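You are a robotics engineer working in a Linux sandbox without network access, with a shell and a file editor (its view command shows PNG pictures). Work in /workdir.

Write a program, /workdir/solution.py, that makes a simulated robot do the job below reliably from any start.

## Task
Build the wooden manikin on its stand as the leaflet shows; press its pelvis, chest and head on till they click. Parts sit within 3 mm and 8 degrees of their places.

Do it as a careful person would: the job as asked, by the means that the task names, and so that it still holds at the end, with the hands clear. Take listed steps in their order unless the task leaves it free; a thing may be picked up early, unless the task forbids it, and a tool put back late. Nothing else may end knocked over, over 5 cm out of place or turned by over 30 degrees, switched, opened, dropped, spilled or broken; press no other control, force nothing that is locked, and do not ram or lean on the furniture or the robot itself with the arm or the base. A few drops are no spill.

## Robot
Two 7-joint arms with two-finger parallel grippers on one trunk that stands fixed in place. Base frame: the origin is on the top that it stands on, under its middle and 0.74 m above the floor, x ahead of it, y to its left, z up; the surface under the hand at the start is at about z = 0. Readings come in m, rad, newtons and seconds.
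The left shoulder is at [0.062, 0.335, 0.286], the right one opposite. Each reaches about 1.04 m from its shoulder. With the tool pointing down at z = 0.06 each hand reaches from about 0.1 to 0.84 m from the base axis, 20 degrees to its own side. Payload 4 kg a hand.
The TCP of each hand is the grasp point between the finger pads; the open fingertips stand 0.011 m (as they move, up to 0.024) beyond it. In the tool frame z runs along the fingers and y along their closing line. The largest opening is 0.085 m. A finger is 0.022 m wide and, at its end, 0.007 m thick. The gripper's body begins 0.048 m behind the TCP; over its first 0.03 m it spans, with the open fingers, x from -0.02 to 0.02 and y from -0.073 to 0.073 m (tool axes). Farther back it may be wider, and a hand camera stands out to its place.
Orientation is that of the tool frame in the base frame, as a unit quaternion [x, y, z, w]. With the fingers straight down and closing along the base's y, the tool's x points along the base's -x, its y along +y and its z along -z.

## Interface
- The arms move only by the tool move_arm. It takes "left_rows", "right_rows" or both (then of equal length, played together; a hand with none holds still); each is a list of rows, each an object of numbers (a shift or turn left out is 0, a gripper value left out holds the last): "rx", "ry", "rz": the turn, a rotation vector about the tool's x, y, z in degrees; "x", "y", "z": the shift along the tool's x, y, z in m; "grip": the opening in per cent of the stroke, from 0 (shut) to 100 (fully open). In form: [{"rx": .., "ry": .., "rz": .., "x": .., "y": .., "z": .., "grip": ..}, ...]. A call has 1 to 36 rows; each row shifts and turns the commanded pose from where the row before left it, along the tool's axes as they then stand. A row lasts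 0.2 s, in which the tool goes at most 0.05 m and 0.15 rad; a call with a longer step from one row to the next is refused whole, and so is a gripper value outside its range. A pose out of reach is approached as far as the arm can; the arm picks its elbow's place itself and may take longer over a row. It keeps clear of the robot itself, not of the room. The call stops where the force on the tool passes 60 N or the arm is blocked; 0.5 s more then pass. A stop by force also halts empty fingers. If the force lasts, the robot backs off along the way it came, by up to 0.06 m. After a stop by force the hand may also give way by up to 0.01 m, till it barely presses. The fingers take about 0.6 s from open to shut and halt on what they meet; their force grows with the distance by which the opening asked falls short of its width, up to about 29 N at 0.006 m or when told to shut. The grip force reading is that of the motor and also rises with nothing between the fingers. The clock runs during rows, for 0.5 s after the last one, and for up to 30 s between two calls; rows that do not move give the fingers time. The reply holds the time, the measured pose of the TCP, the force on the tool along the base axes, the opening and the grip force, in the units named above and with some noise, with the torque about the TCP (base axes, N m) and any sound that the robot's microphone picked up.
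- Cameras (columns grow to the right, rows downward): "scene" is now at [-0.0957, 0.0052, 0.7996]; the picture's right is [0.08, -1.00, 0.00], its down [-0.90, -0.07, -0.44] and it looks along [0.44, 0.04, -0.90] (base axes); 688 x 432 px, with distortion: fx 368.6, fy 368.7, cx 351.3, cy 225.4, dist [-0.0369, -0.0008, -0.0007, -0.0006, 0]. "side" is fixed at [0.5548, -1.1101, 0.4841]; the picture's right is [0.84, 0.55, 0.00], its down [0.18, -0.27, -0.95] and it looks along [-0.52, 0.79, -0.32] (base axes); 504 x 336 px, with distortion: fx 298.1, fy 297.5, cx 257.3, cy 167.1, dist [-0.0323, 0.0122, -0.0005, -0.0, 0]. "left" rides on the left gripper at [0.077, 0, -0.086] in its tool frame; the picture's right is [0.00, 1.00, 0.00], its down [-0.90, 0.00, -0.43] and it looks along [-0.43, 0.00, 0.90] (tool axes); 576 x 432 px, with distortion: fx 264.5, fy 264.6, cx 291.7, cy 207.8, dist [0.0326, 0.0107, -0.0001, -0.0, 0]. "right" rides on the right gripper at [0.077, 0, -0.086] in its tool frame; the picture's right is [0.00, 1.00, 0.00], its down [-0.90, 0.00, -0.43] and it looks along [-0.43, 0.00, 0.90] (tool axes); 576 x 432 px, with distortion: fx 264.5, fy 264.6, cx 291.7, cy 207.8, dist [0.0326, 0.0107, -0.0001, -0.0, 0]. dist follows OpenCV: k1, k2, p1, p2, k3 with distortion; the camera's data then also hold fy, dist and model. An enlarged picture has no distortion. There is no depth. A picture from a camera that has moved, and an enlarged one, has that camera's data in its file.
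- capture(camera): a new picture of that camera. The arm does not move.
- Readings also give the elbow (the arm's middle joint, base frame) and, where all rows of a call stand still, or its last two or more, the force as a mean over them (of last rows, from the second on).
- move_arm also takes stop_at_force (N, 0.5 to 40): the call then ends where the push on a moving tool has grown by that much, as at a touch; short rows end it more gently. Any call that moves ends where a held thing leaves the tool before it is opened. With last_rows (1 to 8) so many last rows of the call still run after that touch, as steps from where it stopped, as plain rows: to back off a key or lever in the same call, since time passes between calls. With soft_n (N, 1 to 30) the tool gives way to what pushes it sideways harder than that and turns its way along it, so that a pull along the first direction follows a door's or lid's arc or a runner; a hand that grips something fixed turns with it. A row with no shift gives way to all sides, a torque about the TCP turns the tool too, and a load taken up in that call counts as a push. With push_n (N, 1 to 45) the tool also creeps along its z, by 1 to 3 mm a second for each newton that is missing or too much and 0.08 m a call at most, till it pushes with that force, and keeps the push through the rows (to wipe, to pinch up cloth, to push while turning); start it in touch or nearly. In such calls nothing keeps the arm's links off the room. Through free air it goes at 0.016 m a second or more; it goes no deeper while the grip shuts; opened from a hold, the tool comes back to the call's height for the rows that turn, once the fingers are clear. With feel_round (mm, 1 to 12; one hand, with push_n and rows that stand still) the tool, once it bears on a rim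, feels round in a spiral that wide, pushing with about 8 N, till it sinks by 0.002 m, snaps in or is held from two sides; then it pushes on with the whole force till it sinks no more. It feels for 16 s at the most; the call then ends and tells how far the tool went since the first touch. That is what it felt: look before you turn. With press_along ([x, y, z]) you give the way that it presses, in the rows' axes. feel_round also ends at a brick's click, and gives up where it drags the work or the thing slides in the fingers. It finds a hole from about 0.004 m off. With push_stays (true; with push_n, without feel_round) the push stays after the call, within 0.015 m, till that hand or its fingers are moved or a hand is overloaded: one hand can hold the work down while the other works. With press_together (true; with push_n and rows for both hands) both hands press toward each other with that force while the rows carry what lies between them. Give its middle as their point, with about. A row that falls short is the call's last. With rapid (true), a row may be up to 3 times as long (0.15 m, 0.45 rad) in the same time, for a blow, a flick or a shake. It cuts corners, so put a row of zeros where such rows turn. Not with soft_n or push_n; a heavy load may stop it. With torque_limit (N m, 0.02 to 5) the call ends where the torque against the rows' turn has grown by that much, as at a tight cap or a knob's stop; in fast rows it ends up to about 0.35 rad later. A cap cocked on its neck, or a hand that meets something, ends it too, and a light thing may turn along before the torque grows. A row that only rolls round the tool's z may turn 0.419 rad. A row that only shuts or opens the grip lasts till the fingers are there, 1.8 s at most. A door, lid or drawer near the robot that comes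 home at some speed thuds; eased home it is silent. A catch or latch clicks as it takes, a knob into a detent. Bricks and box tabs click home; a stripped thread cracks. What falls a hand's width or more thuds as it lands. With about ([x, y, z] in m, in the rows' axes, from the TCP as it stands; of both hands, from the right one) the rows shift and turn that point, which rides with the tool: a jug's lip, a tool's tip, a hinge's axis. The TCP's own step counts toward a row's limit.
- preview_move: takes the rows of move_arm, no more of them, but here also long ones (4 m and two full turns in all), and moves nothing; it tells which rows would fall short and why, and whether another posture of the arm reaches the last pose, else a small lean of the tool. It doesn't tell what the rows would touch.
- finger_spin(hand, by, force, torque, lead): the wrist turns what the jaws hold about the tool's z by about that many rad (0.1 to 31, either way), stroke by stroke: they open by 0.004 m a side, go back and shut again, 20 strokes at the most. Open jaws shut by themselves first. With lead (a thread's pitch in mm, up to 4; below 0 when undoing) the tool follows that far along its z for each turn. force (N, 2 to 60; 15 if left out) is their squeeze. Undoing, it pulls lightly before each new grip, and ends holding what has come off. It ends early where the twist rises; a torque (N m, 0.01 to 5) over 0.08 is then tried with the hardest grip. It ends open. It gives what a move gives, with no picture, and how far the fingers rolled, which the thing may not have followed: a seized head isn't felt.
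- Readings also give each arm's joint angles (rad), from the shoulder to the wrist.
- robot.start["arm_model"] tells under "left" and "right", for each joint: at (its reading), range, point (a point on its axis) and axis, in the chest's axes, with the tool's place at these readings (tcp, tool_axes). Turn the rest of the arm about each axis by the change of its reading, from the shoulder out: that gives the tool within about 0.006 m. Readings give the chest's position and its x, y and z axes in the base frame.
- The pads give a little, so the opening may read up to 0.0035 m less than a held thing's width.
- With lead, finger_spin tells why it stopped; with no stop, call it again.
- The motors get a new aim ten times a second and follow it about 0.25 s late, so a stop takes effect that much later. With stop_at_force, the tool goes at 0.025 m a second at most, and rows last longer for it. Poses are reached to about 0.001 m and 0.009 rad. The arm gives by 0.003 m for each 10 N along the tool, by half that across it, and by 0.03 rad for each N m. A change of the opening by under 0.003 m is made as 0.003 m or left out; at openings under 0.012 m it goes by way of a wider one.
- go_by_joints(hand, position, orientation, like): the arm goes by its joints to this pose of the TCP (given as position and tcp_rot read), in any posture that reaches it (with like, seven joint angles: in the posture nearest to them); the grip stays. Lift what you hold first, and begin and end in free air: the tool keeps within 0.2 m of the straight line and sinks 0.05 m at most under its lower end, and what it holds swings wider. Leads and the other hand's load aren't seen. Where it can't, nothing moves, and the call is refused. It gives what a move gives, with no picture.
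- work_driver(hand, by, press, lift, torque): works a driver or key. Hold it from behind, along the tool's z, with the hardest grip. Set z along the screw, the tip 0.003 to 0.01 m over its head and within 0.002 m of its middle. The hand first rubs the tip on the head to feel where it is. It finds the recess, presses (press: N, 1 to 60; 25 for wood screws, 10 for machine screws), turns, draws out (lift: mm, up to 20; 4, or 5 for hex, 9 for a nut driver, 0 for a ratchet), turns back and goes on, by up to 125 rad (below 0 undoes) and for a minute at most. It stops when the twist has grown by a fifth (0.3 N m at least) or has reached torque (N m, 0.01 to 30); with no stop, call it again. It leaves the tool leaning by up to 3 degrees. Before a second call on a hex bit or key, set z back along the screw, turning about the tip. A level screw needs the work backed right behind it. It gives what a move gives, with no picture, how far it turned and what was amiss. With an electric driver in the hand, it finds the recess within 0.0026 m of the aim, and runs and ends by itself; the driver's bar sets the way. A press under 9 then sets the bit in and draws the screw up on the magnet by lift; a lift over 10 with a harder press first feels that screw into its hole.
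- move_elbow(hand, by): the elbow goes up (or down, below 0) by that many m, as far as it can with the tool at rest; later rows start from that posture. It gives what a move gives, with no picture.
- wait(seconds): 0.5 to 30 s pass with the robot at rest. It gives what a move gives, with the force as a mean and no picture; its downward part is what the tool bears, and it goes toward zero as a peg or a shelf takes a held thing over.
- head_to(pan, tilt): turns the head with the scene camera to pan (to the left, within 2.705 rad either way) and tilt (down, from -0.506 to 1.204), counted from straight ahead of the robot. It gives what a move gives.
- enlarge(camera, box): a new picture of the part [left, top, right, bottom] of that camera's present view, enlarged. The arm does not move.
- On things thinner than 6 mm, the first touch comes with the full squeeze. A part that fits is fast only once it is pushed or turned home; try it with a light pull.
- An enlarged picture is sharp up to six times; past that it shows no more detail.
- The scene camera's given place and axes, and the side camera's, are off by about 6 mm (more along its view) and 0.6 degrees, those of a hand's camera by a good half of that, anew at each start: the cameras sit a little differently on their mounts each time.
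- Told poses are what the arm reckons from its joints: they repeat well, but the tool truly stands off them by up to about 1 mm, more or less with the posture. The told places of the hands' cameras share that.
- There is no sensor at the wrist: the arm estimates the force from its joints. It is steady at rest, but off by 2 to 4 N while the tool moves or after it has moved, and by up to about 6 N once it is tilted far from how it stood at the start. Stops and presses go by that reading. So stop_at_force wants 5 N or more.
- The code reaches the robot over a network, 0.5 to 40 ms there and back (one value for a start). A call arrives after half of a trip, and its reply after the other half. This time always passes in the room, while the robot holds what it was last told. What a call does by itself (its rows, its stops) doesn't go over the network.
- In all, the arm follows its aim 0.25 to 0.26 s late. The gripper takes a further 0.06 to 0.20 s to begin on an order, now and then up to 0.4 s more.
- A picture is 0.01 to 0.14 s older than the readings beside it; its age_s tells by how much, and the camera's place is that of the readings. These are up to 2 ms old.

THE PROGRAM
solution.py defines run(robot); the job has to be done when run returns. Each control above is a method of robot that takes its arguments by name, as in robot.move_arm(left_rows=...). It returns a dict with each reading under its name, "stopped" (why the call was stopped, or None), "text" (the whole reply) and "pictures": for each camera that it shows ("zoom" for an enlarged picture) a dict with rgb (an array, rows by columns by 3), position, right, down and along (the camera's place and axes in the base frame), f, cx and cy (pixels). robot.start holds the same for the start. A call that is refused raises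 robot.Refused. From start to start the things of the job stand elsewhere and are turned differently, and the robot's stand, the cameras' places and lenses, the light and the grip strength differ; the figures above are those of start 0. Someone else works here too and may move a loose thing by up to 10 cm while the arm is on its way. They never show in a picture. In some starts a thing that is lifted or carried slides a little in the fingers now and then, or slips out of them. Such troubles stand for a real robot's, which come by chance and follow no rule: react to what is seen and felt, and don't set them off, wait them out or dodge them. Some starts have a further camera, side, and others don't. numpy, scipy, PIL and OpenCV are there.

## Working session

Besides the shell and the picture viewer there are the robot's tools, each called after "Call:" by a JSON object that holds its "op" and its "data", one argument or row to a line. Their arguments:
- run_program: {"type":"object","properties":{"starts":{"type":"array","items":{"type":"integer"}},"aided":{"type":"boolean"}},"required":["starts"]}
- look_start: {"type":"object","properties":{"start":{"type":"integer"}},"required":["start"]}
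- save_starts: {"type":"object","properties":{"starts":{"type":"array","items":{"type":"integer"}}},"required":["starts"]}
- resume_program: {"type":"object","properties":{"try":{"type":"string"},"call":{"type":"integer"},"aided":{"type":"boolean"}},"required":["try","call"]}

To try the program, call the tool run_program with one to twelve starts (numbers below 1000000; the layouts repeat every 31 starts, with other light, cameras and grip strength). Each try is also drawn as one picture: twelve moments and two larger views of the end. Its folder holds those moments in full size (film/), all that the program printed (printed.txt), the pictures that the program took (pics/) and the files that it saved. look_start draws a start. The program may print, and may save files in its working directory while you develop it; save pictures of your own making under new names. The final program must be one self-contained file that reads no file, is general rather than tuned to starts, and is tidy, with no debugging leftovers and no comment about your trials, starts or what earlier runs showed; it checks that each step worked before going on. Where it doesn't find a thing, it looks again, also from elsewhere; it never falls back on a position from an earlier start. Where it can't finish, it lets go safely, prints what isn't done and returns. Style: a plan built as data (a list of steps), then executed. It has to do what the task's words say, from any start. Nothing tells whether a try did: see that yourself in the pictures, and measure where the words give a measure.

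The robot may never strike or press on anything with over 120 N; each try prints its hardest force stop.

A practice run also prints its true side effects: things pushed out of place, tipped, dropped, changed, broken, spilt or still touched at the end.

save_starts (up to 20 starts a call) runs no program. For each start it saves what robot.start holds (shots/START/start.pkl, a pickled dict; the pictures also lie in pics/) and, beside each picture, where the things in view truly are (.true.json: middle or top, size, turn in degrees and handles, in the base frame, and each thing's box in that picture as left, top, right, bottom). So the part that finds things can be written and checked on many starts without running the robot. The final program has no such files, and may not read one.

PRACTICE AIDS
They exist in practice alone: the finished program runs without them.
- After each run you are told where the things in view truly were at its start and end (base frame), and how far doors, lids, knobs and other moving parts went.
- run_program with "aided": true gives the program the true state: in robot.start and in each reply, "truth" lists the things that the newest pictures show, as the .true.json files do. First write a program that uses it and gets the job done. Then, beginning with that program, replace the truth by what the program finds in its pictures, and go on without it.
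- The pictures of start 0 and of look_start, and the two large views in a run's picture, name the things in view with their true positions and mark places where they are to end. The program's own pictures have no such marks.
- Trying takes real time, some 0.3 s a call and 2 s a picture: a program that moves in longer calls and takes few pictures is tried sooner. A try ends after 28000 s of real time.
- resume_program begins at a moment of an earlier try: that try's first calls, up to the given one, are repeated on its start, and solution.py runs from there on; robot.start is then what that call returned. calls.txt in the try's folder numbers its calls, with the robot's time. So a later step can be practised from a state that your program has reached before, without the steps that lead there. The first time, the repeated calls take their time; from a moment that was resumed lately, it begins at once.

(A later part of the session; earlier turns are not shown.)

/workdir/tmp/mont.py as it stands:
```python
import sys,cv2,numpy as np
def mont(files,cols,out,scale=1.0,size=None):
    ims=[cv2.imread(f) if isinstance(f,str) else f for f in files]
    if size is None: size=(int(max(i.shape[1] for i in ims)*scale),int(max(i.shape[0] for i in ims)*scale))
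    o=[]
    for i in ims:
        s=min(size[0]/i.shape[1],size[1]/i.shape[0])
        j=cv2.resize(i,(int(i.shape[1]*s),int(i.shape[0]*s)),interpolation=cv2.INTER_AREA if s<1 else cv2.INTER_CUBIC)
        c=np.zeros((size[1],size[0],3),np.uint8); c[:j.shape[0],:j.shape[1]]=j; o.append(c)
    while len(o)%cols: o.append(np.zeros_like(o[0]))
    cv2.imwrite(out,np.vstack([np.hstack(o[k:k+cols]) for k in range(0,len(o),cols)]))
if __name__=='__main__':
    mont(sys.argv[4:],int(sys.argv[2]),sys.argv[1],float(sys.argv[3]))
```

```bash
cd /workdir; cat dev/f_room.py
```

```text
from e_arm import *


# ---------------------------------------------------------------- the room

def box_between(low, high):
    return shift((np.array(low) + high) / 2), (np.array(high) - low) / 2


def viewpoints(arm, eyes, target, rolls, aside=0.0):
    """Tool poses that put the camera at the eyes, with the target in the part of the picture that the fingers leave free."""
    along = unit(target - eyes)
    right = unit(np.cross(along, EZ) - 0.001 * EY)
    axes = np.stack([right, np.cross(along, right), along], -1) @ rot(EZ, rolls) @ rot(EX, -17 * DEG) @ rot(EY, aside)
    return frame(axes, eyes) @ inverse(arm.mount)


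def direction(azimuth, elevation):
    return np.stack(np.broadcast_arrays(np.cos(azimuth) * np.cos(elevation), np.sin(azimuth) * np.cos(elevation), np.sin(elevation)), -1)


TABLE = box_between((-1, -2, -0.5), (2, 2, 0))
MAST_FOOT = box_between((-0.1, -0.047, 0), (0.072, 0.047, 0.11))
MAST = np.r_[np.c_[np.linspace((-0.01, 0, 0.1), (-0.12, 0, 0.8), 24), np.full(24, 0.036)], [(-0.12, 0, 0.82, 0.13)]]


class Room:
    """The robot, what it knows of its surroundings, and how it looks at them."""

    def __init__(self, robot):
        self.link, self.rng = Link(robot), np.random.default_rng(0)
        self.arms = [Arm(self.link, hand, self.rng) for hand in HANDS]
        self.stand = None
        self.loose, self.built = [], []     # the parts that lie about, and those that sit in their places
        self.clutter = np.zeros((0, 3))     # points of other things on the table
        self.boards = []
        self.furniture = [box_between((0.68, -2, 0), (2, 2, 2)), box_between((0.4, -2, 0), (1, 2, 0.28))]
        self.unseen = [box_between((-0.05, -2, 0), (1, 2, 0.18))]

    def other(self, arm):
        return self.arms[arm is self.arms[0]]

    def ground(self):
        return Obstacles([TABLE] + self.boards, points=self.disc())

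    def things(self, arm, without=(), extra=(), parked=False):
        """Everything but the ground that an arm must keep off, with the other arm as it stands or parked."""
        bodies = [body for body in self.loose + self.built + list(extra) if body not in without]
        points = [self.clutter] + [body.skin for body in bodies]
        if self.stand is not None:
            points.append(self.stand.skin[self.stand.skin[:, 2] > STAND_HEIGHT + 0.001])
        balls = np.concatenate([MAST, arm.column, self.other(arm).balls(HOME if parked else None)])
        return Obstacles([MAST_FOOT] + self.furniture + self.unseen, balls, np.concatenate(points))

    def disc(self):
        return self.stand.skin[self.stand.skin[:, 2] < STAND_HEIGHT + 0.001]

    def airspace(self, arm, parked=False):
        """The bounds for long moves, which also keep out of the layer in which a part may have come to stand unseen."""
        return self.things(arm, parked=parked).plus([box_between((-0.05, -2, -1), (2, 2, 0.075))])

    def look(self, arm, points=None, box=None):
        """An enlarged view of the points from where the hand is, or None if they are out of sight."""
        box = arm.camera.box_round(arm.pose @ arm.mount, points) if box is None else box
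        if box is None:
            return None
        picture = arm.camera.enlarge(box)
        screens = np.concatenate([MAST] + [each.balls(fine=True) for each in self.arms])
        return View(picture, arm.pose @ arm.mount, arm.camera.tint, screens)

    def peer(self, arm, eye, target, scatter=0.04, rolls=(0, np.pi), aside=0.0):
        """Brings the hand's camera near the eye, looking at the target; tells whether that could be done."""
        moves = self.rng.normal(0, 1, (150, 3)) * np.linspace(0, 2 * scatter, 150)[:, None]
        turns = self.rng.normal(0, 1, 150) * np.linspace(0, 0.5, 150)
        tools = viewpoints(arm, eye + moves, target, self.rng.choice(rolls, 150) + turns, aside)
        return arm.visit(tools, norm(moves) / scatter + 2 * np.abs(turns), self.airspace(arm)) is not None

    def watch(self, arm, points, taken, keep_off=np.zeros((0, 4))):
        """A view of the points from the side, across the directions that are taken already; None if there is none to be had."""
        target = points.mean(0)
        azimuth, elevation, distance = self.rng.uniform((-np.pi, 10 * DEG, 0.19), (np.pi, 45 * DEG, 0.34), (500, 3)).T
        eyes = target + distance[:, None] * direction(azimuth, elevation)
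        tools = viewpoints(arm, eyes, target, self.rng.uniform(-np.pi, np.pi, 500))
        costs = 8 * distance + 2 * np.abs(elevation - 25 * DEG)
        for view in taken:
            costs += 4 * np.cos(azimuth - np.arctan2(*(view.pose[:2, 3] - target[:2])[::-1])) ** 2
        obstacles = self.airspace(arm).plus(balls=keep_off)
        stretch = norm(place(tools, -arm.chain.wrist * EZ) - arm.chain.shoulder)
        free = np.flatnonzero((stretch > 0.27) & (stretch < 0.73) & (obstacles.gap_at(tools, HAND_BULK) > 0.025))
        screens = np.concatenate([MAST, arm.column, self.other(arm).balls(fine=True)])
        costs[free] += [6 * hidden(eyes[i], points, screens).mean() for i in free]
        if not len(free) or arm.visit(tools[free], costs[free], obstacles) is None:
            return None
        return self.look(arm, points)

    def park(self, arm):
        arm.travel(HOME, self.airspace(arm))

    # Getting ready.

    def raise_hands(self):
        for arm in self.arms:
            high = frame(arm.pose[:3, :3], np.maximum(arm.pose[:3, 3], (-1, -1, 0.36)))
            if norm(high[:3, 3] - arm.pose[:3, 3]) > 0.005:
                arm.slide(high, step=0.03)

    def find_stand(self):
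        """Looks over the table from several places till the stand's white soles show."""
        grid = Grid((-0.05, -1, 0), (0.7, 1.1, 0), 0.004)
        for x, y in ((0.2, 0.25), (0.2, -0.1), (0.25, 0.6), (0.35, 0.1), (0.35, 0.45), (0.25, -0.45)):
            arm = self.arms[y < 0]
            self.park(self.other(arm))
            if not self.peer(arm, np.array([x, y, 0.55]), np.array([0.27, y, 0])):
                continue
            for spot in dark_discs(self.look(arm, box=np.r_[0, 0, arm.camera.size]), grid):
                guess = shift((*spot, STAND_HEIGHT))
                view = self.look(arm, apply(guess, STAND.pieces[0]))
                pose = view and match_marks(view, guess, np.arange(0, 180, 5) * DEG)
                if pose is not None:
                    self.stand = Body(STAND, frame(rot(EZ, np.arctan2(pose[1, 0], pose[0, 0])), (*pose[:2, 3], STAND_HEIGHT)))
                    x, y = pose[:2, 3]
                    self.furniture = [box_between((x + 0.47, -2, 0), (2, 2, 2)), box_between((-1, y + 0.97, 0), (2, 2, 2)),
                                      box_between((-0.05, -2, 0), (1, y - 0.47, 0.16)),
                                      box_between((0.42, -2, 0), (1, y - 0.47, 0.28))]
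                    self.unseen = [box_between((0, y - 0.5, 0), (1, y + 0.5, 0.09)),
                                   box_between((x + 0.21, y - 0.35, 0), (1, y + 0.35, 0.28))]
                    return
        raise Trouble("the stand is not to be seen")

    def calibrate(self, arm):
        """Finds how the hand's camera sits on its mount, from views of the stand's soles."""
        self.park(self.other(arm))
        target = place(self.stand.pose, SOLE_MARKS.mean((0, 1)))
        toward = np.arctan2(*(arm.chain.shoulder - target)[1::-1])
        far = norm((arm.chain.shoulder - target)[:2]) > 0.65
        sightings, tints = [], []
        for distance, azimuth, elevation, roll, aside in CALIBRATION:
            eye = target + distance * direction(toward + azimuth * DEG / (1 + far), (elevation - 12 * far) * DEG)
            if not self.peer(arm, eye, target, 0.03, [roll * DEG], aside * DEG):
                continue
            view = self.look(arm, apply(self.stand.pose, STAND.pieces[0] * 1.15))
            pose = view and match_marks(view, self.stand.pose, [0])
            if pose is not None:
                sightings.append((arm.pose, inverse(view.pose) @ pose))
                ring = apply(pose, STAND.pieces[0][:40] * (1.2, 1.2, 1))
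                tints.append([sample(hue, view.project(ring[view.shows(ring)])[None])[0] for hue in view.hues])
        if len(sightings) < 4:
            raise Trouble(f"the {arm.hand} camera does not see the stand well enough")
        arm.camera.tint = arm.camera.tint + np.median(np.concatenate(tints, 1), 1)
        tools, seen = np.array(sightings).swapaxes(0, 1)
        marks = SOLE_MARKS[:, ::12].reshape(-1, 3)
        wanted = apply(seen, marks)

        def misfit(x):
            stand = nudged(self.stand.pose, np.r_[x[6:9], 0, 0, x[9]])
            local = apply(inverse(tools @ nudged(arm.mount, x[:6])) @ stand, marks)
            across = local[..., :2] * wanted[..., 2:] / local[..., 2:] - wanted[..., :2]
            middle = across.mean(1, keepdims=True)
            return np.r_[middle.ravel() / 0.0005, (across - middle).ravel() / 0.0002, x[:6] / spread(5, 0.6), x[8] / 0.001]

        x = least_squares(misfit, np.zeros(10), x_scale=0.001, loss="soft_l1").x
        arm.mount, self.stand.pose = nudged(arm.mount, x[:6]), nudged(self.stand.pose, np.r_[x[6:8], 0, 0, 0, x[9]])

    def overview(self):
        """Views of the whole table round the stand, from near and far."""
        views = []
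        y = self.stand.pose[1, 3]
        for ahead, left in OVERVIEW:
            arm = self.arms[bool(y + left < 0)]
            self.park(self.other(arm))
            if self.peer(arm, np.array([ahead, y + left, 0.49]), np.array([0.25, y + 0.9 * left, 0])):
                views += [self.look(arm, box=box) for box in arm.camera.halves()]
        return views

    def survey(self, wanted):
        """Finds the parts that lie about, and what stands round them."""
        views = self.overview()
        y = self.stand.pose[1, 3]
        grid = Grid((0.04, y - 0.47), (0.52, y + 0.42), 0.002)
        self.loose, wood = find_parts(views, grid, wanted, self.built)
        self.boards, pegs = find_boards(views, grid, self.loose + self.built)
        self.clutter = np.concatenate([wood[wood[:, 1] < y + 0.38], pegs])
        leaflet = find_leaflet(views, self.stand)
        self.unseen = [self.unseen[-1] if leaflet is None else leaflet]


# Distance, azimuth from the arm's side, elevation, roll, and how far aside the picture shows the stand.
CALIBRATION = ((0.38, 0, 70, 0, 0), (0.25, -40, 60, 0, 25), (0.36, -50, 50, 60, -25), (0.25, 0, 45, 90, 0),
               (0.37, 0, 45, 0, 25), (0.25, 45, 55, -60, -25), (0.36, 50, 55, -90, 10), (0.27, 10, 75, -20, -10))
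OVERVIEW = ((0.12, -0.34), (0.4, -0.34), (0.4, -0.12), (0.12, -0.12), (0.12, 0.12), (0.4, 0.12), (0.4, 0.34), (0.12, 0.34))
```

```bash
cd /workdir; cat dev/g_plan.py dev/h_job.py dev/dbg.py
```

```text
from f_room import *


# ---------------------------------------------------------------- choosing a grasp

PAD_WIDTH, PAD_LENGTH = 0.022, 0.037
SAFE_HEIGHT = 0.10


def raised(pose, height):
    return shift(np.multiply.outer(height, EZ)) @ pose


def aloft(tool, balls, least=0.01):
    """The pose over this one from which long moves can start."""
    return raised(tool, max(SAFE_HEIGHT - np.min(apply(tool, balls[:, :3])[:, 2] - balls[:, 3]), least))


def way_in(tool, balls, back):
    """From the free air down, and then along the fingers to the pose."""
    stage = tool @ shift(-back * EZ)
    return [aloft(stage, balls), stage, tool]


def swept(way):
    return np.concatenate([way[:1]] + [line_of(a, b, 0.008) for a, b in zip(way, way[1:])])


def symmetries(kind):
    count = kind.turns or 36
    return frame(rot(EZ, np.arange(count) * 2 * np.pi / count))


def shortfall(value, wish, scale):
    return (np.maximum(wish - value, 0) / scale) ** 2


def lean(tools):
    return angle_between(tools[..., :3, 2], -EZ)


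def sample_grips(part, rng, count):
    """Random ways to pinch a part from above or aslant: its poses in the tool's axes, its widths, and their costs."""
    kind = part.kind
    holds = [kind.holds[i] for i in rng.integers(len(kind.holds), size=count)]
    start, end = (np.array([getattr(hold, name) for hold in holds]) * MM for name in ("start", "end"))
    spot = start + rng.random((count, 1)) * (end - start)
    down = -part.pose[2, :3]
    across = np.cross(EZ, down + rng.normal(0, 0.08, (count, 3)))
    closing = unit([any_way if hold.closing is None else hold.closing for hold, any_way in zip(holds, across)])
    closing *= rng.choice((-1, 1), (count, 1))
    along = rot(closing, rng.uniform(-75, 75, count) * DEG) @ unit(down - closing * (closing @ down)[:, None])[..., None]
    axes = np.stack([np.cross(closing, along[..., 0]), closing, along[..., 0]], -1)
    bite, aside = rng.uniform(0.002, 0.014, count), rng.triangular(-0.008, 0, 0.008, count)
    tips = spot + (axes @ np.c_[aside, 0 * bite, bite][..., None])[..., 0]
    sunk = tips @ down + np.abs(down @ axes[..., :2]) @ (PAD_WIDTH / 2, 0.012) - np.max(kind.corners @ down)
    lift = np.maximum(sunk + rng.uniform(0.0015, 0.003, count), 0)
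    aside, bite = aside - lift * (axes[..., 0] @ down), bite - lift * (axes[..., 2] @ down)
    local = (thinned(kind.skin, 0.0035).astype(np.float32) - np.float32(spot)[:, None]) @ np.float32(axes)
    x, y, z = np.moveaxis(local, -1, 0)
    between = (np.abs(x - aside[:, None]) < PAD_WIDTH / 2) & (np.abs(z - bite[:, None] + PAD_LENGTH / 2) < PAD_LENGTH / 2)
    width = 2 * np.max(np.abs(y) * between, 1).astype(float)
    meant = 2 * np.max(np.abs(y) * (np.hypot(x, z) < 0.005), 1)
    origin = spot + (axes @ np.c_[aside, 0 * bite, bite - finger_reach(np.minimum(width, FULL_GAP))][..., None])[..., 0]
    cost = np.array([hold.cost for hold in holds]) + shortfall(np.minimum(bite, PAD_WIDTH / 2 - np.abs(aside)), 0.008, 0.004)
    good = (bite > 0.001) & (np.abs(aside) < 0.009) & (width < meant + 0.0025) & (width < 0.07) & (np.abs(closing @ down) < 0.6)
    return inverse(frame(axes, origin))[good], width[good], cost[good]


def tightness(things, ground, tools, balls):
    """The cost of passing so near to other things and to the ground; inf where it is too near."""
    free, height = things.gap_at(tools, balls, 0.007), ground.gap_at(tools, balls, 0.003)
    cost = shortfall(free, 0.007, 0.003) + shortfall(height, 0.003, 0.002)
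    return np.where((free > 0.001) & (height > 0.001), cost, np.inf)


def best_opening(things, ground, tools, widths):
    """For each pose the opening that leaves the most room, and its cost."""
    gaps, costs = np.zeros(len(tools)), np.full(len(tools), np.inf)
    open_ones = np.arange(len(tools))
    for room in (0.0025, 0.0045, 0.007):
        if len(open_ones):
            cost = tightness(things, ground, tools[open_ones], np.array([hand_balls(width + 2 * room) for width in widths[open_ones]]))
            better = cost < costs[open_ones]
            open_ones = open_ones[better]
            gaps[open_ones], costs[open_ones] = widths[open_ones] + 2 * room, cost[better]
    return gaps, costs


@dataclass
class Target:
    """Where a part is to go: its pose there, and from how high above it comes straight down."""
    pose: np.ndarray
    rise: float
    turns: np.ndarray           # those that leave it as good as it is


@dataclass
class Delivery:
    """How a held part gets to its target, and the hand away from it."""
    pose: np.ndarray            # the part's, turned as suits the hand
    way: list                   # of the tool, to where the part hovers over its place
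    posture: np.ndarray         # at the way's start
    gap: float                  # the opening that lets it go
    cost: float


@dataclass
class Grasp:
    arm: Arm
    part: Body
    grip: np.ndarray            # the part's pose in the tool's axes
    width: float
    gap: float                  # the opening with which the hand comes
    posture: np.ndarray         # at the start of its way in
    target: Target
    cost: float


class Planner:
    """Chooses how one arm takes a part and brings it to a target."""

    def __init__(self, room, arm, part, target, instead_of=None, parked=True):
        self.room, self.arm, self.part, self.target = room, arm, part, target
        self.ground = room.ground()
        self.before = room.things(arm, without=[part, instead_of], extra=[part], parked=parked)
        self.carrying = room.things(arm, without=[part, instead_of], parked=parked)
        self.after = room.things(arm, without=[part, instead_of], extra=[Body(part.kind, target.pose)], parked=parked)
        self.poses = target.pose @ target.turns

    def rough_cost(self, tools, things):
        """How awkward the poses are for the arm; inf where they are out of reach or the hand's body has no room."""
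        cost = np.full(len(tools), np.inf)
        stretch = norm(place(tools, -self.arm.chain.wrist * EZ) - self.arm.chain.shoulder)
        maybe = np.flatnonzero((lean(tools) < 100 * DEG) & (stretch > 0.27) & (stretch < 0.73))
        if len(maybe):
            maybe = maybe[things.plus([TABLE]).gap_at(tools[maybe], HAND_BODY, 0.005) > 0.004]
        if len(maybe):
            cost[maybe] = self.arm.rough_postures(tools[maybe], READY, SWIVELS[::2])[1].min(1)
        return cost + shortfall(-lean(tools), -45 * DEG, 40 * DEG)

    def delivery(self, grip, width, pose, gap):
        """The delivery with this grip and turn if its whole way is clear, else None."""
        hand, load = hand_balls(width), carried_balls(self.part.kind, grip)
        both, tool = np.concatenate([hand, load]), pose @ inverse(grip)
        way = way_in(raised(tool, self.target.rise), both, 0.06)
        out = way_in(tool, hand_balls(gap), 0.05)
        cost = max(tightness(self.carrying, self.ground, swept(way + [tool]), hand).max(),
                   tightness(self.after, self.ground, swept(out), hand_balls(gap)).max())
        if cost == np.inf or self.carrying.gap_at(swept(way), load).min() < 0.003:
            return None
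        posture = self.arm.posture_for(np.array(way + out), READY, self.carrying, HAND_BODY, 0.004)
        if posture is None or self.carrying.gap_at(np.array([way[0], out[0]]), both).min() < 0.012:
            return None
        return Delivery(pose, way, posture, gap, cost)

    def deliver(self, grip, width):
        """The best delivery of a part that is in the hand already, or None."""
        tools = self.poses @ inverse(grip)
        gaps, costs = best_opening(self.after, self.ground, tools, np.full(len(tools), width))
        costs += self.rough_cost(tools, self.after)
        for i in np.argsort(costs)[:np.isfinite(costs).sum()]:
            found = self.delivery(grip, width, self.poses[i], gaps[i])
            if found is not None:
                return found
        return None

    def pickup(self, grip, width, gap):
        """The posture from which the hand gets to this grip and away with the part, or None."""
        tool, hand = self.part.pose @ inverse(grip), hand_balls(gap)
        way = way_in(tool, hand, 0.045)
        both = np.concatenate([hand_balls(width), carried_balls(self.part.kind, grip)])
        lift = [tool, aloft(tool, both)]
        if (tightness(self.before, self.ground, swept(way), hand).max() == np.inf
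                or self.carrying.gap_at(swept(lift), hand_balls(width)).min() < 0.001
                or min(self.before.gap_at(way[0], hand), self.carrying.gap_at(lift[1], both)) < 0.012):
            return None
        return self.arm.posture_for(np.array(way + lift), READY, self.carrying, HAND_BODY, 0.004)

    def grasp(self, count, limit=np.inf):
        """The best of so many random grasps that allows a delivery and costs less than the limit, or None."""
        grips, widths, costs = sample_grips(self.part, self.room.rng, count)
        picks = self.part.pose @ inverse(grips)
        costs += self.rough_cost(picks, self.before)
        which = np.repeat(np.flatnonzero(costs < limit), min(len(self.poses), 3))
        poses = self.poses[(np.arange(len(which)) * 13) % len(self.poses)]
        seats = poses @ inverse(grips[which])
        costs = costs[which] + self.rough_cost(seats, self.after)
        order, best = np.argsort(costs), None
        for batch in (order[first:first + 80] for first in range(0, len(order), 80)):
            batch = batch[costs[batch] < limit]
            gaps, more = best_opening(self.before, self.ground, picks[which[batch]], widths[which[batch]])
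            total = costs[batch] + more
            batch, gaps, total = batch[total < limit], gaps[total < limit], total[total < limit]
            releases, more = best_opening(self.after, self.ground, seats[batch], widths[which[batch]])
            total += more
            for j in np.argsort(total)[:min(np.sum(total < limit), 8)]:
                i = which[batch[j]]
                posture = self.pickup(grips[i], widths[i], gaps[j])
                if posture is not None and self.delivery(grips[i], widths[i], poses[batch[j]], releases[j]) is not None:
                    best, limit = Grasp(self.arm, self.part, grips[i], widths[i], gaps[j], posture, self.target, total[j]), total[j] - 0.2
                    break
        return best


def best_grasp(room, parts, target, counts=(600, 3000), limit=12.0, instead_of=None):
    """The best way for either arm to bring one of the parts to the target, or None."""
    planners, best = [Planner(room, arm, part, target, instead_of) for part in parts for arm in room.arms], None
    for count in counts:
        for planner in planners:
            best = planner.grasp(count, limit if best is None else best.cost - 0.2) or best
        if best is not None and best.cost < 2.5:
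            break
    return best


def resting_places(room, part):
    """Random poses in which the part would rest on a free, level spot."""
    kind, things = part.kind, room.things(room.arms[0], without=[part], parked=True)
    centre = room.stand.pose[:2, 3]
    for _ in range(2000):
        spot = room.rng.uniform((0.14, centre[1] - 0.4), (0.45, centre[1] + 0.33))
        beyond = min([(np.abs(place(inverse(pose), (*spot, 0))[:2]) - half[:2]).max() for pose, half in room.boards], default=1)
        if abs(beyond) > kind.radius and norm(spot - centre) > 0.12:
            turn = rot(EZ, room.rng.uniform(0, 2 * np.pi)) @ turn_onto(kind.rests[room.rng.integers(2)], -EZ)
            height = BOARD_HEIGHT * (beyond < 0) - ((kind.corners - kind.middle) @ turn[2]).min()
            pose = frame(turn, np.r_[spot, height] - turn @ kind.middle)
            if things.gap_at(pose, kind.balls) > 0.015:
                yield Target(pose, 0.008, np.eye(4)[None] if turn[2, 2] < 0.999 else symmetries(kind))


def best_detour(room, part, target=None, limit=16.0):
    """A grasp that sets the part down somewhere else: where the target, if there is one, is in good reach."""
    best, found = None, 0
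    for tries, rest in zip(range(120), resting_places(room, part)):
        onward = 0.0
        if target is not None:
            second = best_grasp(room, [Body(part.kind, rest.pose)], target, (500,), 4.5, part)
            onward = np.inf if second is None else second.cost
        first = onward < limit and best_grasp(room, [part], rest, (1200,), limit - onward)
        if first:
            first.cost += onward
            best, limit, found = first, first.cost - 0.2, found + 1
        if best is not None and tries > 4 * best.cost:
            break
    return best
from g_plan import *


# ---------------------------------------------------------------- the plan

@dataclass(eq=False)
class Put:
    """Puts a part on the peg or pegs of the parts under it. Figures are in mm, in the stand's axes."""
    kind: Kind
    side: float
    height: float
    peg: float                  # how far the peg stands up into the part
    on: tuple = ()              # the steps whose parts bear it; the stand, if none
    turned: bool = False

    @property
    def seat(self):
        return frame(rot(EZ, np.pi * self.turned), np.array([self.side, 0, self.height]) * MM)

    def __str__(self):
        return f"put on the {('', 'left ', 'right ')[int(np.sign(self.side))]}{self.kind.name}"


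@dataclass(eq=False)
class Press:
    """Presses a part home till it clicks."""
    put: Put

    def __str__(self):
        return f"press the {self.put.kind.name} till it clicks"


def make_plan():
    feet = [Put(FOOT, side * 17, 0, 6.5) for side in (1, -1)]
    shins = [Put(SHIN, foot.side, 22, 10, (foot,)) for foot in feet]
    thighs = [Put(THIGH, shin.side, 83, 10, (shin,)) for shin in shins]
    pelvis = Put(PELVIS, 0, 146, 16, tuple(thighs))
    waist = Put(WAIST, 0, 179, 30, (pelvis,))
    chest = Put(CHEST, 0, 197, 12, (pelvis,))
    head = Put(HEAD, 0, 257, 11, (chest,))
    upper_arms = [Put(UPPER_ARM, side * 38, 235, 8.5, (chest,), side < 0) for side in (1, -1)]
    forearms = [Put(FOREARM, np.sign(upper.side) * 93, 236.1, 10, (upper,)) for upper in upper_arms]
    return [*feet, *shins, *thighs, pelvis, Press(pelvis), waist, chest, Press(chest), head, Press(head), *upper_arms, *forearms]


# ---------------------------------------------------------------- taking and setting down

def yaw_of(pose):
    return np.arctan2(pose[1, 0] - pose[0, 1], pose[0, 0] + pose[1, 1])


def nearest_twin(pose, kind, like):
    """Of the poses in which a part looks the same, the one that is turned most like another."""
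    twins = pose @ symmetries(kind)
    return twins[np.einsum("nij,ij->n", twins[:, :3, :3], like[:3, :3]).argmax()]


def surroundings(body, margin=0.006):
    return body.middle + (body.skin[::20] - body.middle) * (1 + margin / body.kind.radius)


class Handler:
    """Takes loose parts and sets them down."""

    def __init__(self, room):
        self.room = room

    def others(self, *bodies):
        return [body for body in self.room.loose + self.room.built if body not in bodies]
< truncated lines 316-339 >
...ble(f"the {part.kind.name} does not lie as it seemed to")
        seen = result.bodies[0]
        tool = shift(seen.middle - part.middle) @ tool
        part.pose = seen.pose
        arm.slide(tool @ shift(-0.02 * EZ))
        arm.glide(tool, stop_at_force=8)
        if norm(arm.pose[:3, 3] - tool[:3, 3]) > 0.002:
            raise Trouble(f"the fingers met something beside the {part.kind.name}")
        arm.grip(0)
        if abs(arm.gap - grasp.width + 0.001) > 0.004:
            arm.grip(grasp.gap)
            raise Trouble(f"the fingers did not close on the {part.kind.name}")
        grip = inverse(arm.pose) @ part.pose
        grip[1, 3] += place(grasp.grip, part.kind.middle)[1] - place(grip, part.kind.middle)[1]
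        arm.load = Body(part.kind, grip)
        room.loose.remove(part)
        arm.trail = [aloft(arm.aim, arm.tool_balls())]
        arm.slide(raised(arm.aim, 0.012), step=0.004)
        arm.withdraw()
        self.check_load(arm)

    def check_load(self, arm):
        """Looks how the part sits in the fingers now."""
        if not arm.holding:
            raise Trouble(f"the {arm.load.kind.name} has left the fingers")
        load = arm.load
        view = self.room.look(arm, surroundings(arm.carried, 0.012)).within(arm.pose)
        pinch = shift((0, 0, finger_reach(arm.gap) - 0.008))
        sag = -arm.pose[2, :3] * (1, 0, 1)
        slips = [(0, 0)] + [(turn, drop) for turn in (0, 15, -15, 30, -30, 50, -50, 75, -75) for drop in (0, 0.004, 0.009)][1:]
        best = None
        for turn, drop in slips:
            guess = Body(load.kind, shift(drop * sag) @ pinch @ frame(rot(EY, turn * DEG)) @ inverse(pinch) @ load.pose)
            result = fit([view], [guess], [spread((1.5, 1, 1.5), (3, 8, 3))], reach=0.003, rounds=6)
            if best is None or result.support() > best.support() + 0.05:
                best = result
            if best.support() > 0.7:
                break
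        if best.support() > 0.45 and best.hits.sum() > 20:
            arm.load = best.bodies[0]

    def bring(self, arm, target):
        """Carries the part till it hovers over the target, and gives the delivery."""
        for _ in range(3):
            load = arm.load
            delivery = Planner(self.room, arm, arm.carried, target, parked=False).deliver(load.pose, arm.gap + 0.001)
            if delivery is None:
                break
            arm.travel(delivery.posture, self.room.airspace(arm), delivery.way[0])
            self.check_load(arm)
            if norm(apply(arm.load.pose, load.kind.core) - apply(load.pose, load.kind.core)).max() < 0.003:
                arm.enter(*delivery.way[1:])
                return delivery
        raise Trouble(f"the {arm.load.kind.name} cannot be brought to its place as it is held")

    def let_go(self, arm, gap):
        """Opens the fingers and draws them away, and gives the part as it was left."""
        part = arm.carried
        arm.grip(gap)
        arm.load = None
        arm.trail = way_in(arm.aim, hand_balls(gap), 0.05)[:2]
        arm.slide(arm.trail.pop())
        return part

    def set_down(self, arm, target):
        room = self.room
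        delivery = self.bring(arm, target)
        arm.glide(raised(arm.aim, -target.rise - 0.001), step=0.003, stop_at_force=5)
        if not arm.holding:
            raise Trouble(f"the {arm.load.kind.name} has left the fingers")
        part = self.let_go(arm, delivery.gap)
        room.loose.append(part)
        views = [room.look(arm, surroundings(part, 0.012))]
        arm.withdraw()
        views.append(room.look(arm, surroundings(part, 0.012)))
        result = fit([view for view in views if view], [part], [slack_at_rest(part) * (1, 1, 0.3, 0.5, 0.5, 1)], self.others(part))
        if result.support() < 0.7:
            raise Trouble(f"the {part.kind.name} did not stay as it was set down")
        part.pose = result.bodies[0].pose


# ---------------------------------------------------------------- building

HOVER = 0.005       # over the peg while the part is measured
NEAR = 0.002        # over the peg while it is brought in line


class Builder(Handler):
    """Carries out the plan's steps."""

    def __init__(self, room, plan):
        super().__init__(room)
        self.plan, self.placed = plan, {}

    def survey(self):
        self.room.survey([step.kind for step in self.plan if isinstance(step, Put) and step not in self.placed])

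    def bearers(self, step):
        return [self.placed[below] for below in step.on] or [self.room.stand]

    def place_of(self, step, bearers):
        """Where the step's part belongs, by where the things that bear it are."""
        seats = [below.seat for below in step.on] or [np.eye(4)]
        tips = [place(body.pose @ inverse(seat) @ step.seat, step.peg * MM * EZ) for body, seat in zip(bearers, seats)]
        yaw = yaw_of(self.room.stand.pose @ step.seat)
        if bearers[0].kind in (STAND, PELVIS, CHEST):
            bearer_yaw = yaw_of(bearers[0].pose @ inverse(seats[0]) @ step.seat)
            yaw = bearer_yaw + np.clip(wrap(yaw - bearer_yaw), -DEG, DEG)
        return frame(rot(EZ, yaw), np.mean(tips, 0) - step.peg * MM * EZ)

    def target_of(self, step):
        return Target(self.place_of(step, self.bearers(step)), step.peg * MM + HOVER, symmetries(step.kind))

    def choose(self, step, target):
        """A grasp that brings a part of the step's kind to its place, or at least to where that gets easier."""
        parts = [body for body in self.room.loose if body.kind is step.kind]
        if not parts:
            raise Trouble(f"no {step.kind.name} is to be seen")
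        best = best_grasp(self.room, parts, target)
        for part in parts:
            if best is None or best.cost > 7:
                best = best_detour(self.room, part, target, 16 if best is None else best.cost - 2) or best
        if best is None:
            neighbours = sorted(self.room.loose, key=lambda body: min(norm(body.middle - part.middle) for part in parts))
            for neighbour in neighbours[:len(parts) + 2]:
                best = best or best_detour(self.room, neighbour, limit=20)
        if best is None:
            raise Trouble(f"no hand can take the {step.kind.name}")
        return best

    def joint_points(self, step, part):
        """Points of a part and of what bears it, as far as they lie round the joint."""
        points = np.concatenate([surroundings(body) for body in [part] + self.bearers(step)])
        return points[norm(points - part.pose[:3, 3]) < 0.06]

    def measure(self, step, part, bearers, views, slack):
        """Fits a part and what bears it to the same pictures."""
        spreads = [slack] + [spread(1, 0.2 if body.kind is STAND else (0.7, 0.7, 1.5)) for body in bearers]
        return fit([view for view in views if view], [part] + bearers, spreads, self.others(part, *self.bearers(step)), 0.003)

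    def sight(self, arm, step):
        """Measures the hovering part against its peg, from as many sides as it takes."""
        room, part = self.room, arm.carried
        points = self.joint_points(step, part)
        keep_off = np.concatenate([np.c_[apply(pose, HAND_BULK[:, :3]), HAND_BULK[:, 3]]
                                   for pose in arm.trail + [raised(arm.aim, -step.peg * MM) @ shift(-0.05 * EZ)]])
        own, views = room.look(arm, points), []
        for _ in range(4):
            views += filter(None, [room.watch(room.other(arm), points, views, keep_off)])
            if len(views) > 1:
                result = self.measure(step, part, self.bearers(step), views + [own], spread(1.5, 4))
                if min(result.support(0), result.support(1)) > 0.4 and result.doubt(part.pose[:3, 3]) < step.kind.play / 3:
                    return result
        raise Trouble(f"the {step.kind.name} and its peg cannot be seen well enough")

    def settle(self, arm, goal, play):
        """Brings the held part's mouth over the goal more finely than the arm's least step, by trying till it lands well."""
        start, origin = arm.exact_pose(), arm.pose
        tool, mouth = goal @ inverse(arm.load.pose), arm.load.pose[:3, 3]
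        arm.slide(tool)
        for tries in range(25):
            now = arm.exact_pose()
            now = frame(now[:3, :3] @ start[:3, :3].T @ origin[:3, :3], origin[:3, 3] + now[:3, 3] - start[:3, 3])
            miss = (goal[:3, 3] - place(now, mouth)) * (1, 1, 0)
            off = np.abs(miss) > play * (0.4 + 0.02 * tries)
            if not off.any():
                break
            aim = nudged(frame(now[:3, :3], (*now[:2, 3], tool[2, 3])), np.r_[miss * off, 0, 0, 0])
            arm.slide(shift(off * self.room.rng.uniform(0.0012, 0.003, 3) * self.room.rng.choice((-1, 1), 3)) @ aim, aim)
        return now

    def seat(self, arm, step, target):
        room, watcher = self.room, self.room.other(arm)
        delivery = self.bring(arm, target)
        for tries in range(4):
            result = self.sight(arm, step)
            part, *bearers = result.bodies
            arm.load = Body(step.kind, inverse(arm.pose) @ part.pose)
            home = self.place_of(step, bearers)
            home = frame(rot(EZ, yaw_of(part.pose)), home[:3, 3]) if step.kind.turns == 0 else nearest_twin(home, step.kind, part.pose)
            now = self.settle(arm, raised(home, step.peg * MM + NEAR), step.kind.play)
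            way = place(now, arm.load.pose[:3, 3])[2] - home[2, 3] - 0.0006
            arm.trail.append(raised(now, HOVER - NEAR))
            arm.glide(raised(now, -way), step=0.03, stop_at_force=6)
            if not arm.holding:
                raise Trouble(f"the {step.kind.name} has left the fingers")
            seen = self.measure(step, arm.carried, bearers, [room.look(each, self.joint_points(step, part)) for each in (watcher, arm)],
                                spread((0.5, 0.5, 2), 2))
            if seen.bodies[0].pose[2, 3] - self.place_of(step, seen.bodies[1:])[2, 3] < 0.0035:
                break
            arm.slide(arm.trail.pop())
        else:
            raise Trouble(f"the {step.kind.name} does not go on its peg")
        self.let_go(arm, delivery.gap)
        part = Body(step.kind, home)
        seen = self.measure(step, part, bearers, [room.look(each, self.joint_points(step, part)) for each in (watcher, arm)],
                            spread((0.5, 0.5, 2), 2))
        arm.withdraw()
        if seen.support() < 0.4:
            raise Trouble(f"the {step.kind.name} did not stay on its peg")
        part.pose = nearest_twin(seen.bodies[0].pose, step.kind, room.stand.pose @ step.seat)
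        for body, fitted in zip(self.bearers(step), seen.bodies[1:]):
            if body.kind is not STAND:
                body.pose = fitted.pose
        self.placed[step] = part
        room.built.append(part)

    def put(self, step):
        while step not in self.placed:
            target = self.target_of(step)
            grasp = self.choose(step, target)
            self.pick(grasp)
            if grasp.target is target:
                self.seat(grasp.arm, step, target)
            else:
                self.set_down(grasp.arm, grasp.target)
"""Development wrapper: logs calls and fits."""
import sys,time,pickle,traceback,functools,os
sys.path.insert(0,'/workdir/tmp')
import numpy as np, cv2
cv2.setNumThreads(1)
from mont import mont
np.set_printoptions(precision=2,suppress=True,linewidth=200)
T0=time.time(); F=None; DEPTH=[0]; N=[0]; NF=[0]; STATE={}
def P(*a):
    global F
    if F is None: F=open('log.txt','w')
    print(f'{time.time()-T0:5.0f} c{N[0]:<4d}'+' '*DEPTH[0],*a,file=F,flush=True)
def short(x):
    if hasattr(x,'hand') and hasattr(x,'chain'): return x.hand
    if hasattr(x,'kind') and hasattr(x,'middle'): return f'{x.kind.name}@{x.middle*1e3}'
    if type(x).__name__ in('Put','Press'): return str(x)
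    if type(x).__name__=='Grasp':
        t=x.part.pose@np.linalg.inv(x.grip)
        return f'G({x.arm.hand} {short(x.part)} w{x.width*1e3:.1f} gap{x.gap*1e3:.1f} cost{x.cost:.1f} z{t[:3,2]} rise{x.target.rise*1e3:.0f})'
    if isinstance(x,float): return '%.4f'%x
    return ''
def trace(cls,name):
    f=getattr(cls,name)
    @functools.wraps(f)
    def g(self,*a,**k):
        P(name,*[short(x) for x in a]); DEPTH[0]+=1
        try: return f(self,*a,**k)
        except Exception as e:
            if not getattr(e,'told',0):
                e.told=1; P('!!',type(e).__name__,e)
                if type(e).__name__!='Trouble': P(traceback.format_exc())
            raise
        finally: DEPTH[0]-=1
    setattr(cls,name,g)
def install(M,pics=True):
    """M: dict of module globals that hold the names."""
    Link=M['Link']; call=Link.call
    def call2(self,control,**k):
        N[0]+=1; STATE['link']=self
        r=call(self,control,**k)
        snd=[l for l in r.get('text','').split('\n') if 'sound' in l.lower() or 'hear' in l.lower()]
        if r.get('stopped') or snd or 'stop_at_force' in k or 'push_n' in k:
            h=k.get('hand') or ('left' if 'left_rows' in k else 'right')
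            P('  >',control,h,{a:b for a,b in k.items() if not a.endswith('rows') and a not in('position','orientation','like')},r.get('stopped'),snd,'pos',np.array(r[h+'_position'])*1e3,'F',np.array(r[h+'_contact_force']))
        return r
    Link.call=call2
    for c,names in (('Room','find_stand calibrate survey'),('Handler','pick check_load bring let_go set_down'),('Builder','choose sight settle seat put press recover inspect')):
        for n in names.split():
            if n in vars(M[c]): trace(M[c],n)
    fit=M['fit']; offset=M['offset']
    def fit2(views,bodies,spreads,*a,**k):
        r=fit(views,bodies,spreads,*a,**k)
        who=sys._getframe(1).f_code.co_name
        if who in('identify','match_marks'): return r
        NF[0]+=1
        P(f'fit{NF[0]}',who,' | '.join(f'{b.kind.name} d{np.round(1e3*(n.middle-b.middle),1)} r{np.round(np.degrees(offset(n.pose,b.pose)[3:]),1)} '+','.join('%d/%d'%(h,c) for h,c in zip(r.hits[:,i],r.counts[:,i])) for i,(b,n) in enumerate(zip(bodies,r.bodies))),
          'doubt %.3f'%(1e3*r.doubt(r.bodies[0].pose[:3,3])) if len(bodies)>1 else '')
        if pics and views:
            ims=[]
            for v in r.views:
                im=v.rgb[...,::-1].copy(); im=(255*(im/255.)**0.7).astype(np.uint8)
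                for b in r.bodies:
                    tr=M['mark_outline'] if b.kind is M['STAND'] else M['outline']
                    p,_=tr(v,b,np.zeros(im.shape[:2],np.uint8))
                    if len(p):
                        hid=M['hidden'](v.pose[:3,3],p,v.screens)
                        for q,h in zip(v.project(p),hid): cv2.circle(im,tuple((q.clip(-1e4,1e4)*16).astype(int).tolist()),16,(255,0,0) if h else (0,255,0),-1,cv2.LINE_AA,4)
                ims.append(im)
            os.makedirs('fits',exist_ok=True); mont(ims,len(ims),f'fits/{NF[0]}.jpg',size=(480,400))
        return r
    M['fit']=fit2
```

```bash
cd /workdir; sed -n 62,95p dev/h_job.py; cat dev/d_survey.py; cat runs/012_start1/log.txt | cut -c1-250; echo; cat runs/012_start4/log.txt | cut -c1-250; cat tmp/mont.py tmp/sv.py
```

```text
class Handler:
    """Takes loose parts and sets them down."""

    def __init__(self, room):
        self.room = room

    def others(self, *bodies):
        return [body for body in self.room.loose + self.room.built if body not in bodies]

    def check_unmoved(self, arm, part):
        """Makes sure that the parts round this one still lie where they were seen."""
        near = [body for body in self.room.loose if norm(body.middle - part.middle) < 0.17]
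        view = self.room.look(arm, np.concatenate([surroundings(body) for body in near]))
        for body in near if view else []:
            points = apply(body.pose, body.kind.core)
            points = points[view.shows(points) & ~hidden(view.pose[:3, 3], points, view.screens, 0.004)]
            if len(points) > 0.5 * len(body.kind.core) and sample(view.wood, view.project(points)[None]).mean() < 0.5:
                raise Trouble(f"the {body.kind.name} is no longer where it was")

    def pick(self, grasp):
        room, arm, part = self.room, grasp.arm, grasp.part
        room.park(room.other(arm))
        arm.grip(grasp.gap)
        above, stage, tool = way_in(part.pose @ inverse(grasp.grip), hand_balls(grasp.gap), 0.045)
        arm.travel(grasp.posture, room.airspace(arm), above)
        self.check_unmoved(arm, part)
        views = [room.look(arm, surroundings(part))]
        arm.enter(stage)
        views.append(room.look(arm, surroundings(part)))
        result = fit([view for view in views if view], [part], [slack_at_rest(part) * (0.7, 0.7, 0.2, 0.3, 0.3, 0.4)], self.others(part))
        if result.support() < 0.5:
            raise Trouble(f"the {part.kind.name} does not lie as it seemed to")
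        seen = result.bodies[0]
        tool = shift(seen.middle - part.middle) @ tool
from c_vision import *


# ---------------------------------------------------------------- finding the parts

def turn_onto(a, b):
    """The least rotation that takes direction a to b."""
    across = np.cross(a, b)
    return rot(unit(across) if norm(across) > 1e-9 else unit(np.cross(a, EX + 0.1 * EY)), angle_between(a, b))


def layers(views, image_of, without=()):
    """For each view an image and its weight, which is nil where the robot or a known part is in the way."""
    weights = [view.open * (1 - cv2.dilate(view.silhouette(without), np.ones((5, 5), np.uint8))) for view in views]
    return [(view, cv2.merge([image_of(view) * weight, weight])) for view, weight in zip(views, weights)]


def blend(stack, grid, height):
    """The mean of such images on a level plane; it fades where fewer than three views show the place."""
    total = sum(view.flatten(image, grid, height) for view, image in stack)
    return total[..., 0] / np.maximum(total[..., 1], 2.4)


def find_boards(views, grid, parts):
    """The green peg boards as boxes, and points of their short pegs and their thick post."""
    green = blend(layers(views, lambda view: np.minimum(view.hues[1], 0.05), parts), grid, BOARD_HEIGHT) < -0.08
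    green = cv2.morphologyEx(green.astype(np.uint8), cv2.MORPH_OPEN, np.ones((5, 5), np.uint8))
    boxes, inside = [], np.zeros(grid.shape, np.uint8)
    for contour in cv2.findContours(green, cv2.RETR_EXTERNAL, cv2.CHAIN_APPROX_SIMPLE)[0]:
        middle, size, angle = cv2.minAreaRect(contour[:, 0, ::-1].astype(np.float32))
        if 0.01 < cv2.contourArea(contour) * grid.step ** 2 < 0.06:
            boxes.append((frame(rot(EZ, angle * DEG), (*grid.point(middle), 0)), np.r_[np.array(size) * grid.step / 2 + 0.001, BOARD_HEIGHT]))
            cv2.fillConvexPoly(inside, np.int32(cv2.boxPoints((middle, np.array(size) - 8, angle))[:, ::-1]), 1)
    brown = blend(layers(views, lambda view: np.minimum(view.hues[1] + 0.15, 0.25), parts), grid, BOARD_HEIGHT + 0.004)
    labels, count = ndimage.label((brown > 0.14) & (inside > 0))
    points = [np.zeros((0, 3))]
    for spots in (grid.point(np.argwhere(labels == i + 1)) for i in range(count)):
        top = 0.028 if 22 < len(spots) < 90 else 0.007
        points += [np.c_[spots, np.full(len(spots), BOARD_HEIGHT + height)] for height in np.arange(top, 0, -0.0035)]
    return boxes, np.concatenate(points)


def find_leaflet(views, stand):
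    """The leaflet behind the stand as a leaning box, by its bright lower edge; None if that doesn't show."""
    grid = Grid(stand.pose[:3, 3] + (0.13, -0.4, 0), stand.pose[:3, 3] + (0.37, 0.4, 0), 0.002)
    rises = []
    for view in views:
        light, known = view.flatten(view.light, grid, 0), view.flatten(view.open, grid, 0) > 0.99
        known = known[4:] & known[:-4]
        rises.append([np.clip(light[4:] - light[:-4], -0.3, 0.3) * known, known])
    rise, count = np.sum(rises, 0)
    rise, best = np.float32(rise / np.maximum(count, 1)), (0.07, None)
    for yaw in np.arange(-14, 14.1, 0.5) * DEG:
        span = np.arange(-100, 101)
        line = np.zeros((53, 201), np.float32)
        line[np.round(26 - span * np.tan(yaw)).astype(int), span + 100] = 1 / 201
        scores = cv2.matchTemplate(rise, line, cv2.TM_CCORR)
        if scores.max() > best[0]:
            foot = grid.point(np.array(np.unravel_index(scores.argmax(), scores.shape)) + (28, 100))
            best = scores.max(), frame(rot(EZ, yaw) @ rot(EY, 19.5 * DEG), (*foot, 0))
    return None if best[1] is None else (best[1] @ shift((0.1, 0, 0.137)), np.array([0.105, 0.23, 0.15]))


class Hull:
    """The cells over the table that look like wood in all views, the known parts left aside."""

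    def __init__(self, views, grid, known):
        self.grid, stack = grid, layers(views, lambda view: view.wood, known)
        self.value = np.stack([np.clip(100 * blend(stack, grid, (level + 0.5) * grid.step) - 75, -30, 10).astype(np.int8)
                               for level in range(52)], -1)

    def points(self, cells):
        return np.c_[self.grid.point(cells[:, :2]), (cells[:, 2] + 0.5) * self.grid.step]

    def lumps(self):
        """The cells of each connected lump that stands on something."""
        labels, _ = ndimage.label(self.value > 0)
        found = [np.argwhere(labels[box] == i + 1) + [side.start for side in box]
                 for i, box in enumerate(ndimage.find_objects(labels)) if box[2].start < 12]
        return sorted((cells for cells in found if len(cells) > 15), key=len, reverse=True)

    def guesses(self, cells, kinds):
        """Ways in which parts might lie within a lump, the best first."""
        low, high = cells.min(0) - (30, 30, 0), cells.max(0) + (31, 31, 0)
        block = np.full((*(high - low)[:2], 60), -30, np.int8)
        a, b = np.maximum(low[:2], 0), np.minimum(high[:2], self.grid.shape)
        block[a[0] - low[0]:b[0] - low[0], a[1] - low[1]:b[1] - low[1], :52] = self.value[a[0]:b[0], a[1]:b[1]]
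        spots = np.unique(cells[:, :2], axis=0) - low[:2]
        spots = spots[::1 + len(spots) // 2000]
        spots = np.concatenate([np.c_[spots, np.full(len(spots), lift)] for lift in (0, 4, 7)])
        strides = np.array(block.strides)
        starts = spots @ strides
        found = []
        for kind in kinds:
            if len(cells) * self.grid.step ** 3 < 0.4 * kind.volume:
                continue
            for down in kind.rests:
                lying = turn_onto(down, -EZ)
                heights = (kind.corners - kind.middle) @ lying[2]
                if np.ptp(heights) > (high[2] + 6) * self.grid.step:
                    continue
                yaws = np.arange(0, 360, 10) if down[2] > -0.999 else np.arange(0, 360 / (kind.turns or 360), 10)
                turns = rot(EZ, yaws * DEG) @ lying
                points = (kind.core - kind.middle) @ np.swapaxes(turns, 1, 2) - heights.min() * EZ
                shifts = np.floor(points / self.grid.step + (0.5, 0.5, 0)).astype(int) @ strides
                scores = np.array([block.take(starts + each[:, None], mode="clip").sum(0, np.int16) for each in shifts])
                best = scores.max(1)
                for _ in range(2):
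                    i = best.argmax()
                    if best[i] > 0:
                        spot = spots[scores[i].argmax()]
                        middle = np.r_[self.grid.point(spot[:2] + low[:2]), spot[2] * self.grid.step - heights.min()]
                        found.append((best[i], Body(kind, frame(turns[i], middle - turns[i] @ kind.middle))))
                    best[np.abs(wrap((yaws - yaws[i]) * DEG)) < 100 * DEG] = 0
        return sorted(found, key=lambda guess: -guess[0])


def slack_at_rest(body):
    """How far a part that lies about may be from a rough guess."""
    return spread(3, (1, 1, 15) if body.pose[2, 2] > 0.999 else 15)


def seeing(views, body):
    """The views that show most of a part."""
    points = apply(body.pose, body.kind.core[::4])
    shares = np.array([np.mean(view.shows(points) & ~hidden(view.pose[:3, 3], points, view.screens)) for view in views])
    return [views[i] for i in np.argsort(-shares)[:8] if shares[i] > 0.4]


def identify(views, guesses, others):
    """The best fit of several guesses at one part, or None if the pictures bear none of them out."""
    best = (0.55, None)
    for guess in guesses:
        result = fit(seeing(views, guess), [guess], [slack_at_rest(guess)], others, 0.004, 6)
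        merit = result.support() + 0.03 * (guess.pose[2, 2] > 0.999)
        if merit > best[0] and result.hits.sum() > 60:
            best = merit, result
    return best[1]


def find_parts(views, grid, wanted, known):
    """The parts of the wanted kinds that lie about, and points of whatever other wood is there."""
    found = []
    while True:
        hull, before = Hull(views, grid, known + found), len(found)
        lumps = hull.lumps()
        for cells in lumps:
            missing = [kind for kind in KINDS if wanted.count(kind) > sum(body.kind is kind for body in found)]
            guesses = hull.guesses(cells, missing)
            result = identify(views, [guess for score, guess in guesses[:8] if score > 0.6 * guesses[0][0]], known + found)
            if result is not None:
                found.append(result.bodies[0])
        if len(found) == before:
            return found, hull.points(np.concatenate([np.zeros((0, 3), int)] + lumps))
    2 c2    find_stand
    6 c6    calibrate right
   23 c22   calibrate left
   41 c40   survey 
   73 c72   ['chest@[ 417.35 -270.87   15.7 ]', 'pelvis@[139.86 -27.61  11.51]', 'head@[438.79  58.12  14.26]', 'thigh@[ 434.77 -176.34   35.5 ]', 'thigh@[213.19 222.06  49.14]', 'upper arm@[ 157.86 -150.28    6.63]', 'waist@[427.47 191.51   8.03]', 
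   73 c72   put put on the left foot
   73 c72    choose put on the left foot 
   73 c72    pick G(left foot@[ 167.79 -261.48   15.63] w5.5 gap10.5 cost1.9 z[-0.39  0.08 -0.92] rise12)
   78 c79     fit1 pick foot d[0.3 0.5 0.2] r[-0.3  0.3 -0.3] 130/133,134/138 
   79 c81       > move_arm left {'stop_at_force': 8} None [] pos [ 180.5 -253.9   45.9] F [-0.4 -1.   0.5]
   80 c84     check_load left
   81 c85      fit2 check_load foot d[ 0.2  0.2 -0.4] r[ 0.2 -1.4 -1.1] 84/88 
   81 c85    seat left put on the left foot 
   81 c85     bring left 
   83 c87      check_load left
   83 c88       fit3 check_load foot d[ 0.1 -0.  -0.2] r[-0.4 -0.4 -0.4] 66/87 
   84 c90     sight left put on the left foot
   87 c91      !! Trouble the foot and its peg cannot be seen well enough
   87 c91   END Trouble('the foot and its peg cannot be seen well enough')

    1 c2    find_stand
    4 c7    calibrate right
   31 c30   calibrate left
   52 c52   survey 
   83 c81   ['chest@[434.01 165.97  14.79]', 'pelvis@[142.25 453.75  11.53]', 'head@[388.7  369.42  13.22]', 'thigh@[406.12 263.1   34.78]', 'upper arm@[ 203.13 -114.36   20.8 ]', 'thigh@[234.83 292.93  49.31]', 'waist@[293.25 375.85  22.44]', 'shin@
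   83 c81   put put on the left foot
   83 c81    choose put on the left foot 
   84 c81    pick G(left foot@[ 246.16 -206.07   14.94] w5.7 gap10.7 cost2.3 z[ 0.31 -0.21 -0.93] rise12)
   90 c88     fit1 pick foot d[ 0.1 -0.2  0.4] r[ 0.2 -0.1 -0.1] 129/129,3/132 
   90 c90       > move_arm left {'stop_at_force': 8} None [] pos [ 227.6 -202.9   44.7] F [1.  0.8 1.2]
   91 c92     !! Trouble the fingers did not close on the foot
   91 c92   END Trouble('the fingers did not close on the foot')
import sys,cv2,numpy as np
def mont(files,cols,out,scale=1.0,size=None):
    ims=[cv2.imread(f) if isinstance(f,str) else f for f in files]
    if size is None: size=(int(max(i.shape[1] for i in ims)*scale),int(max(i.shape[0] for i in ims)*scale))
    o=[]
    for i in ims:
        s=min(size[0]/i.shape[1],size[1]/i.shape[0])
        j=cv2.resize(i,(int(i.shape[1]*s),int(i.shape[0]*s)),interpolation=cv2.INTER_AREA if s<1 else cv2.INTER_CUBIC)
        c=np.zeros((size[1],size[0],3),np.uint8); c[:j.shape[0],:j.shape[1]]=j; o.append(c)
    while len(o)%cols: o.append(np.zeros_like(o[0]))
    cv2.imwrite(out,np.vstack([np.hstack(o[k:k+cols]) for k in range(0,len(o),cols)]))
if __name__=='__main__':
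    mont(sys.argv[4:],int(sys.argv[2]),sys.argv[1],float(sys.argv[3]))
import sys,pickle,glob,json,time
sys.path[:0]=['/workdir/dev','/workdir/tmp']
from mont import mont
from c_vision import *
np.set_printoptions(precision=3,suppress=True,linewidth=170)
def load(s):
    d=sorted(glob.glob(f'/workdir/runs/*_start{s}/survey.pkl'))[-1]
    S=pickle.load(open(d,'rb'))
    return [View(v,v['pose'],v['tint'],v['screens']) for v in S['views']],Body(STAND,S['stand'])
def truth(s):
    out={}
    for f in glob.glob(f'/workdir/shots/{s}/pics/*.true.json'):
        t=json.load(open(f))
        for x in t['things']: out[(x['name'],tuple(x['centre']))]=x
    return list(out.values())
```

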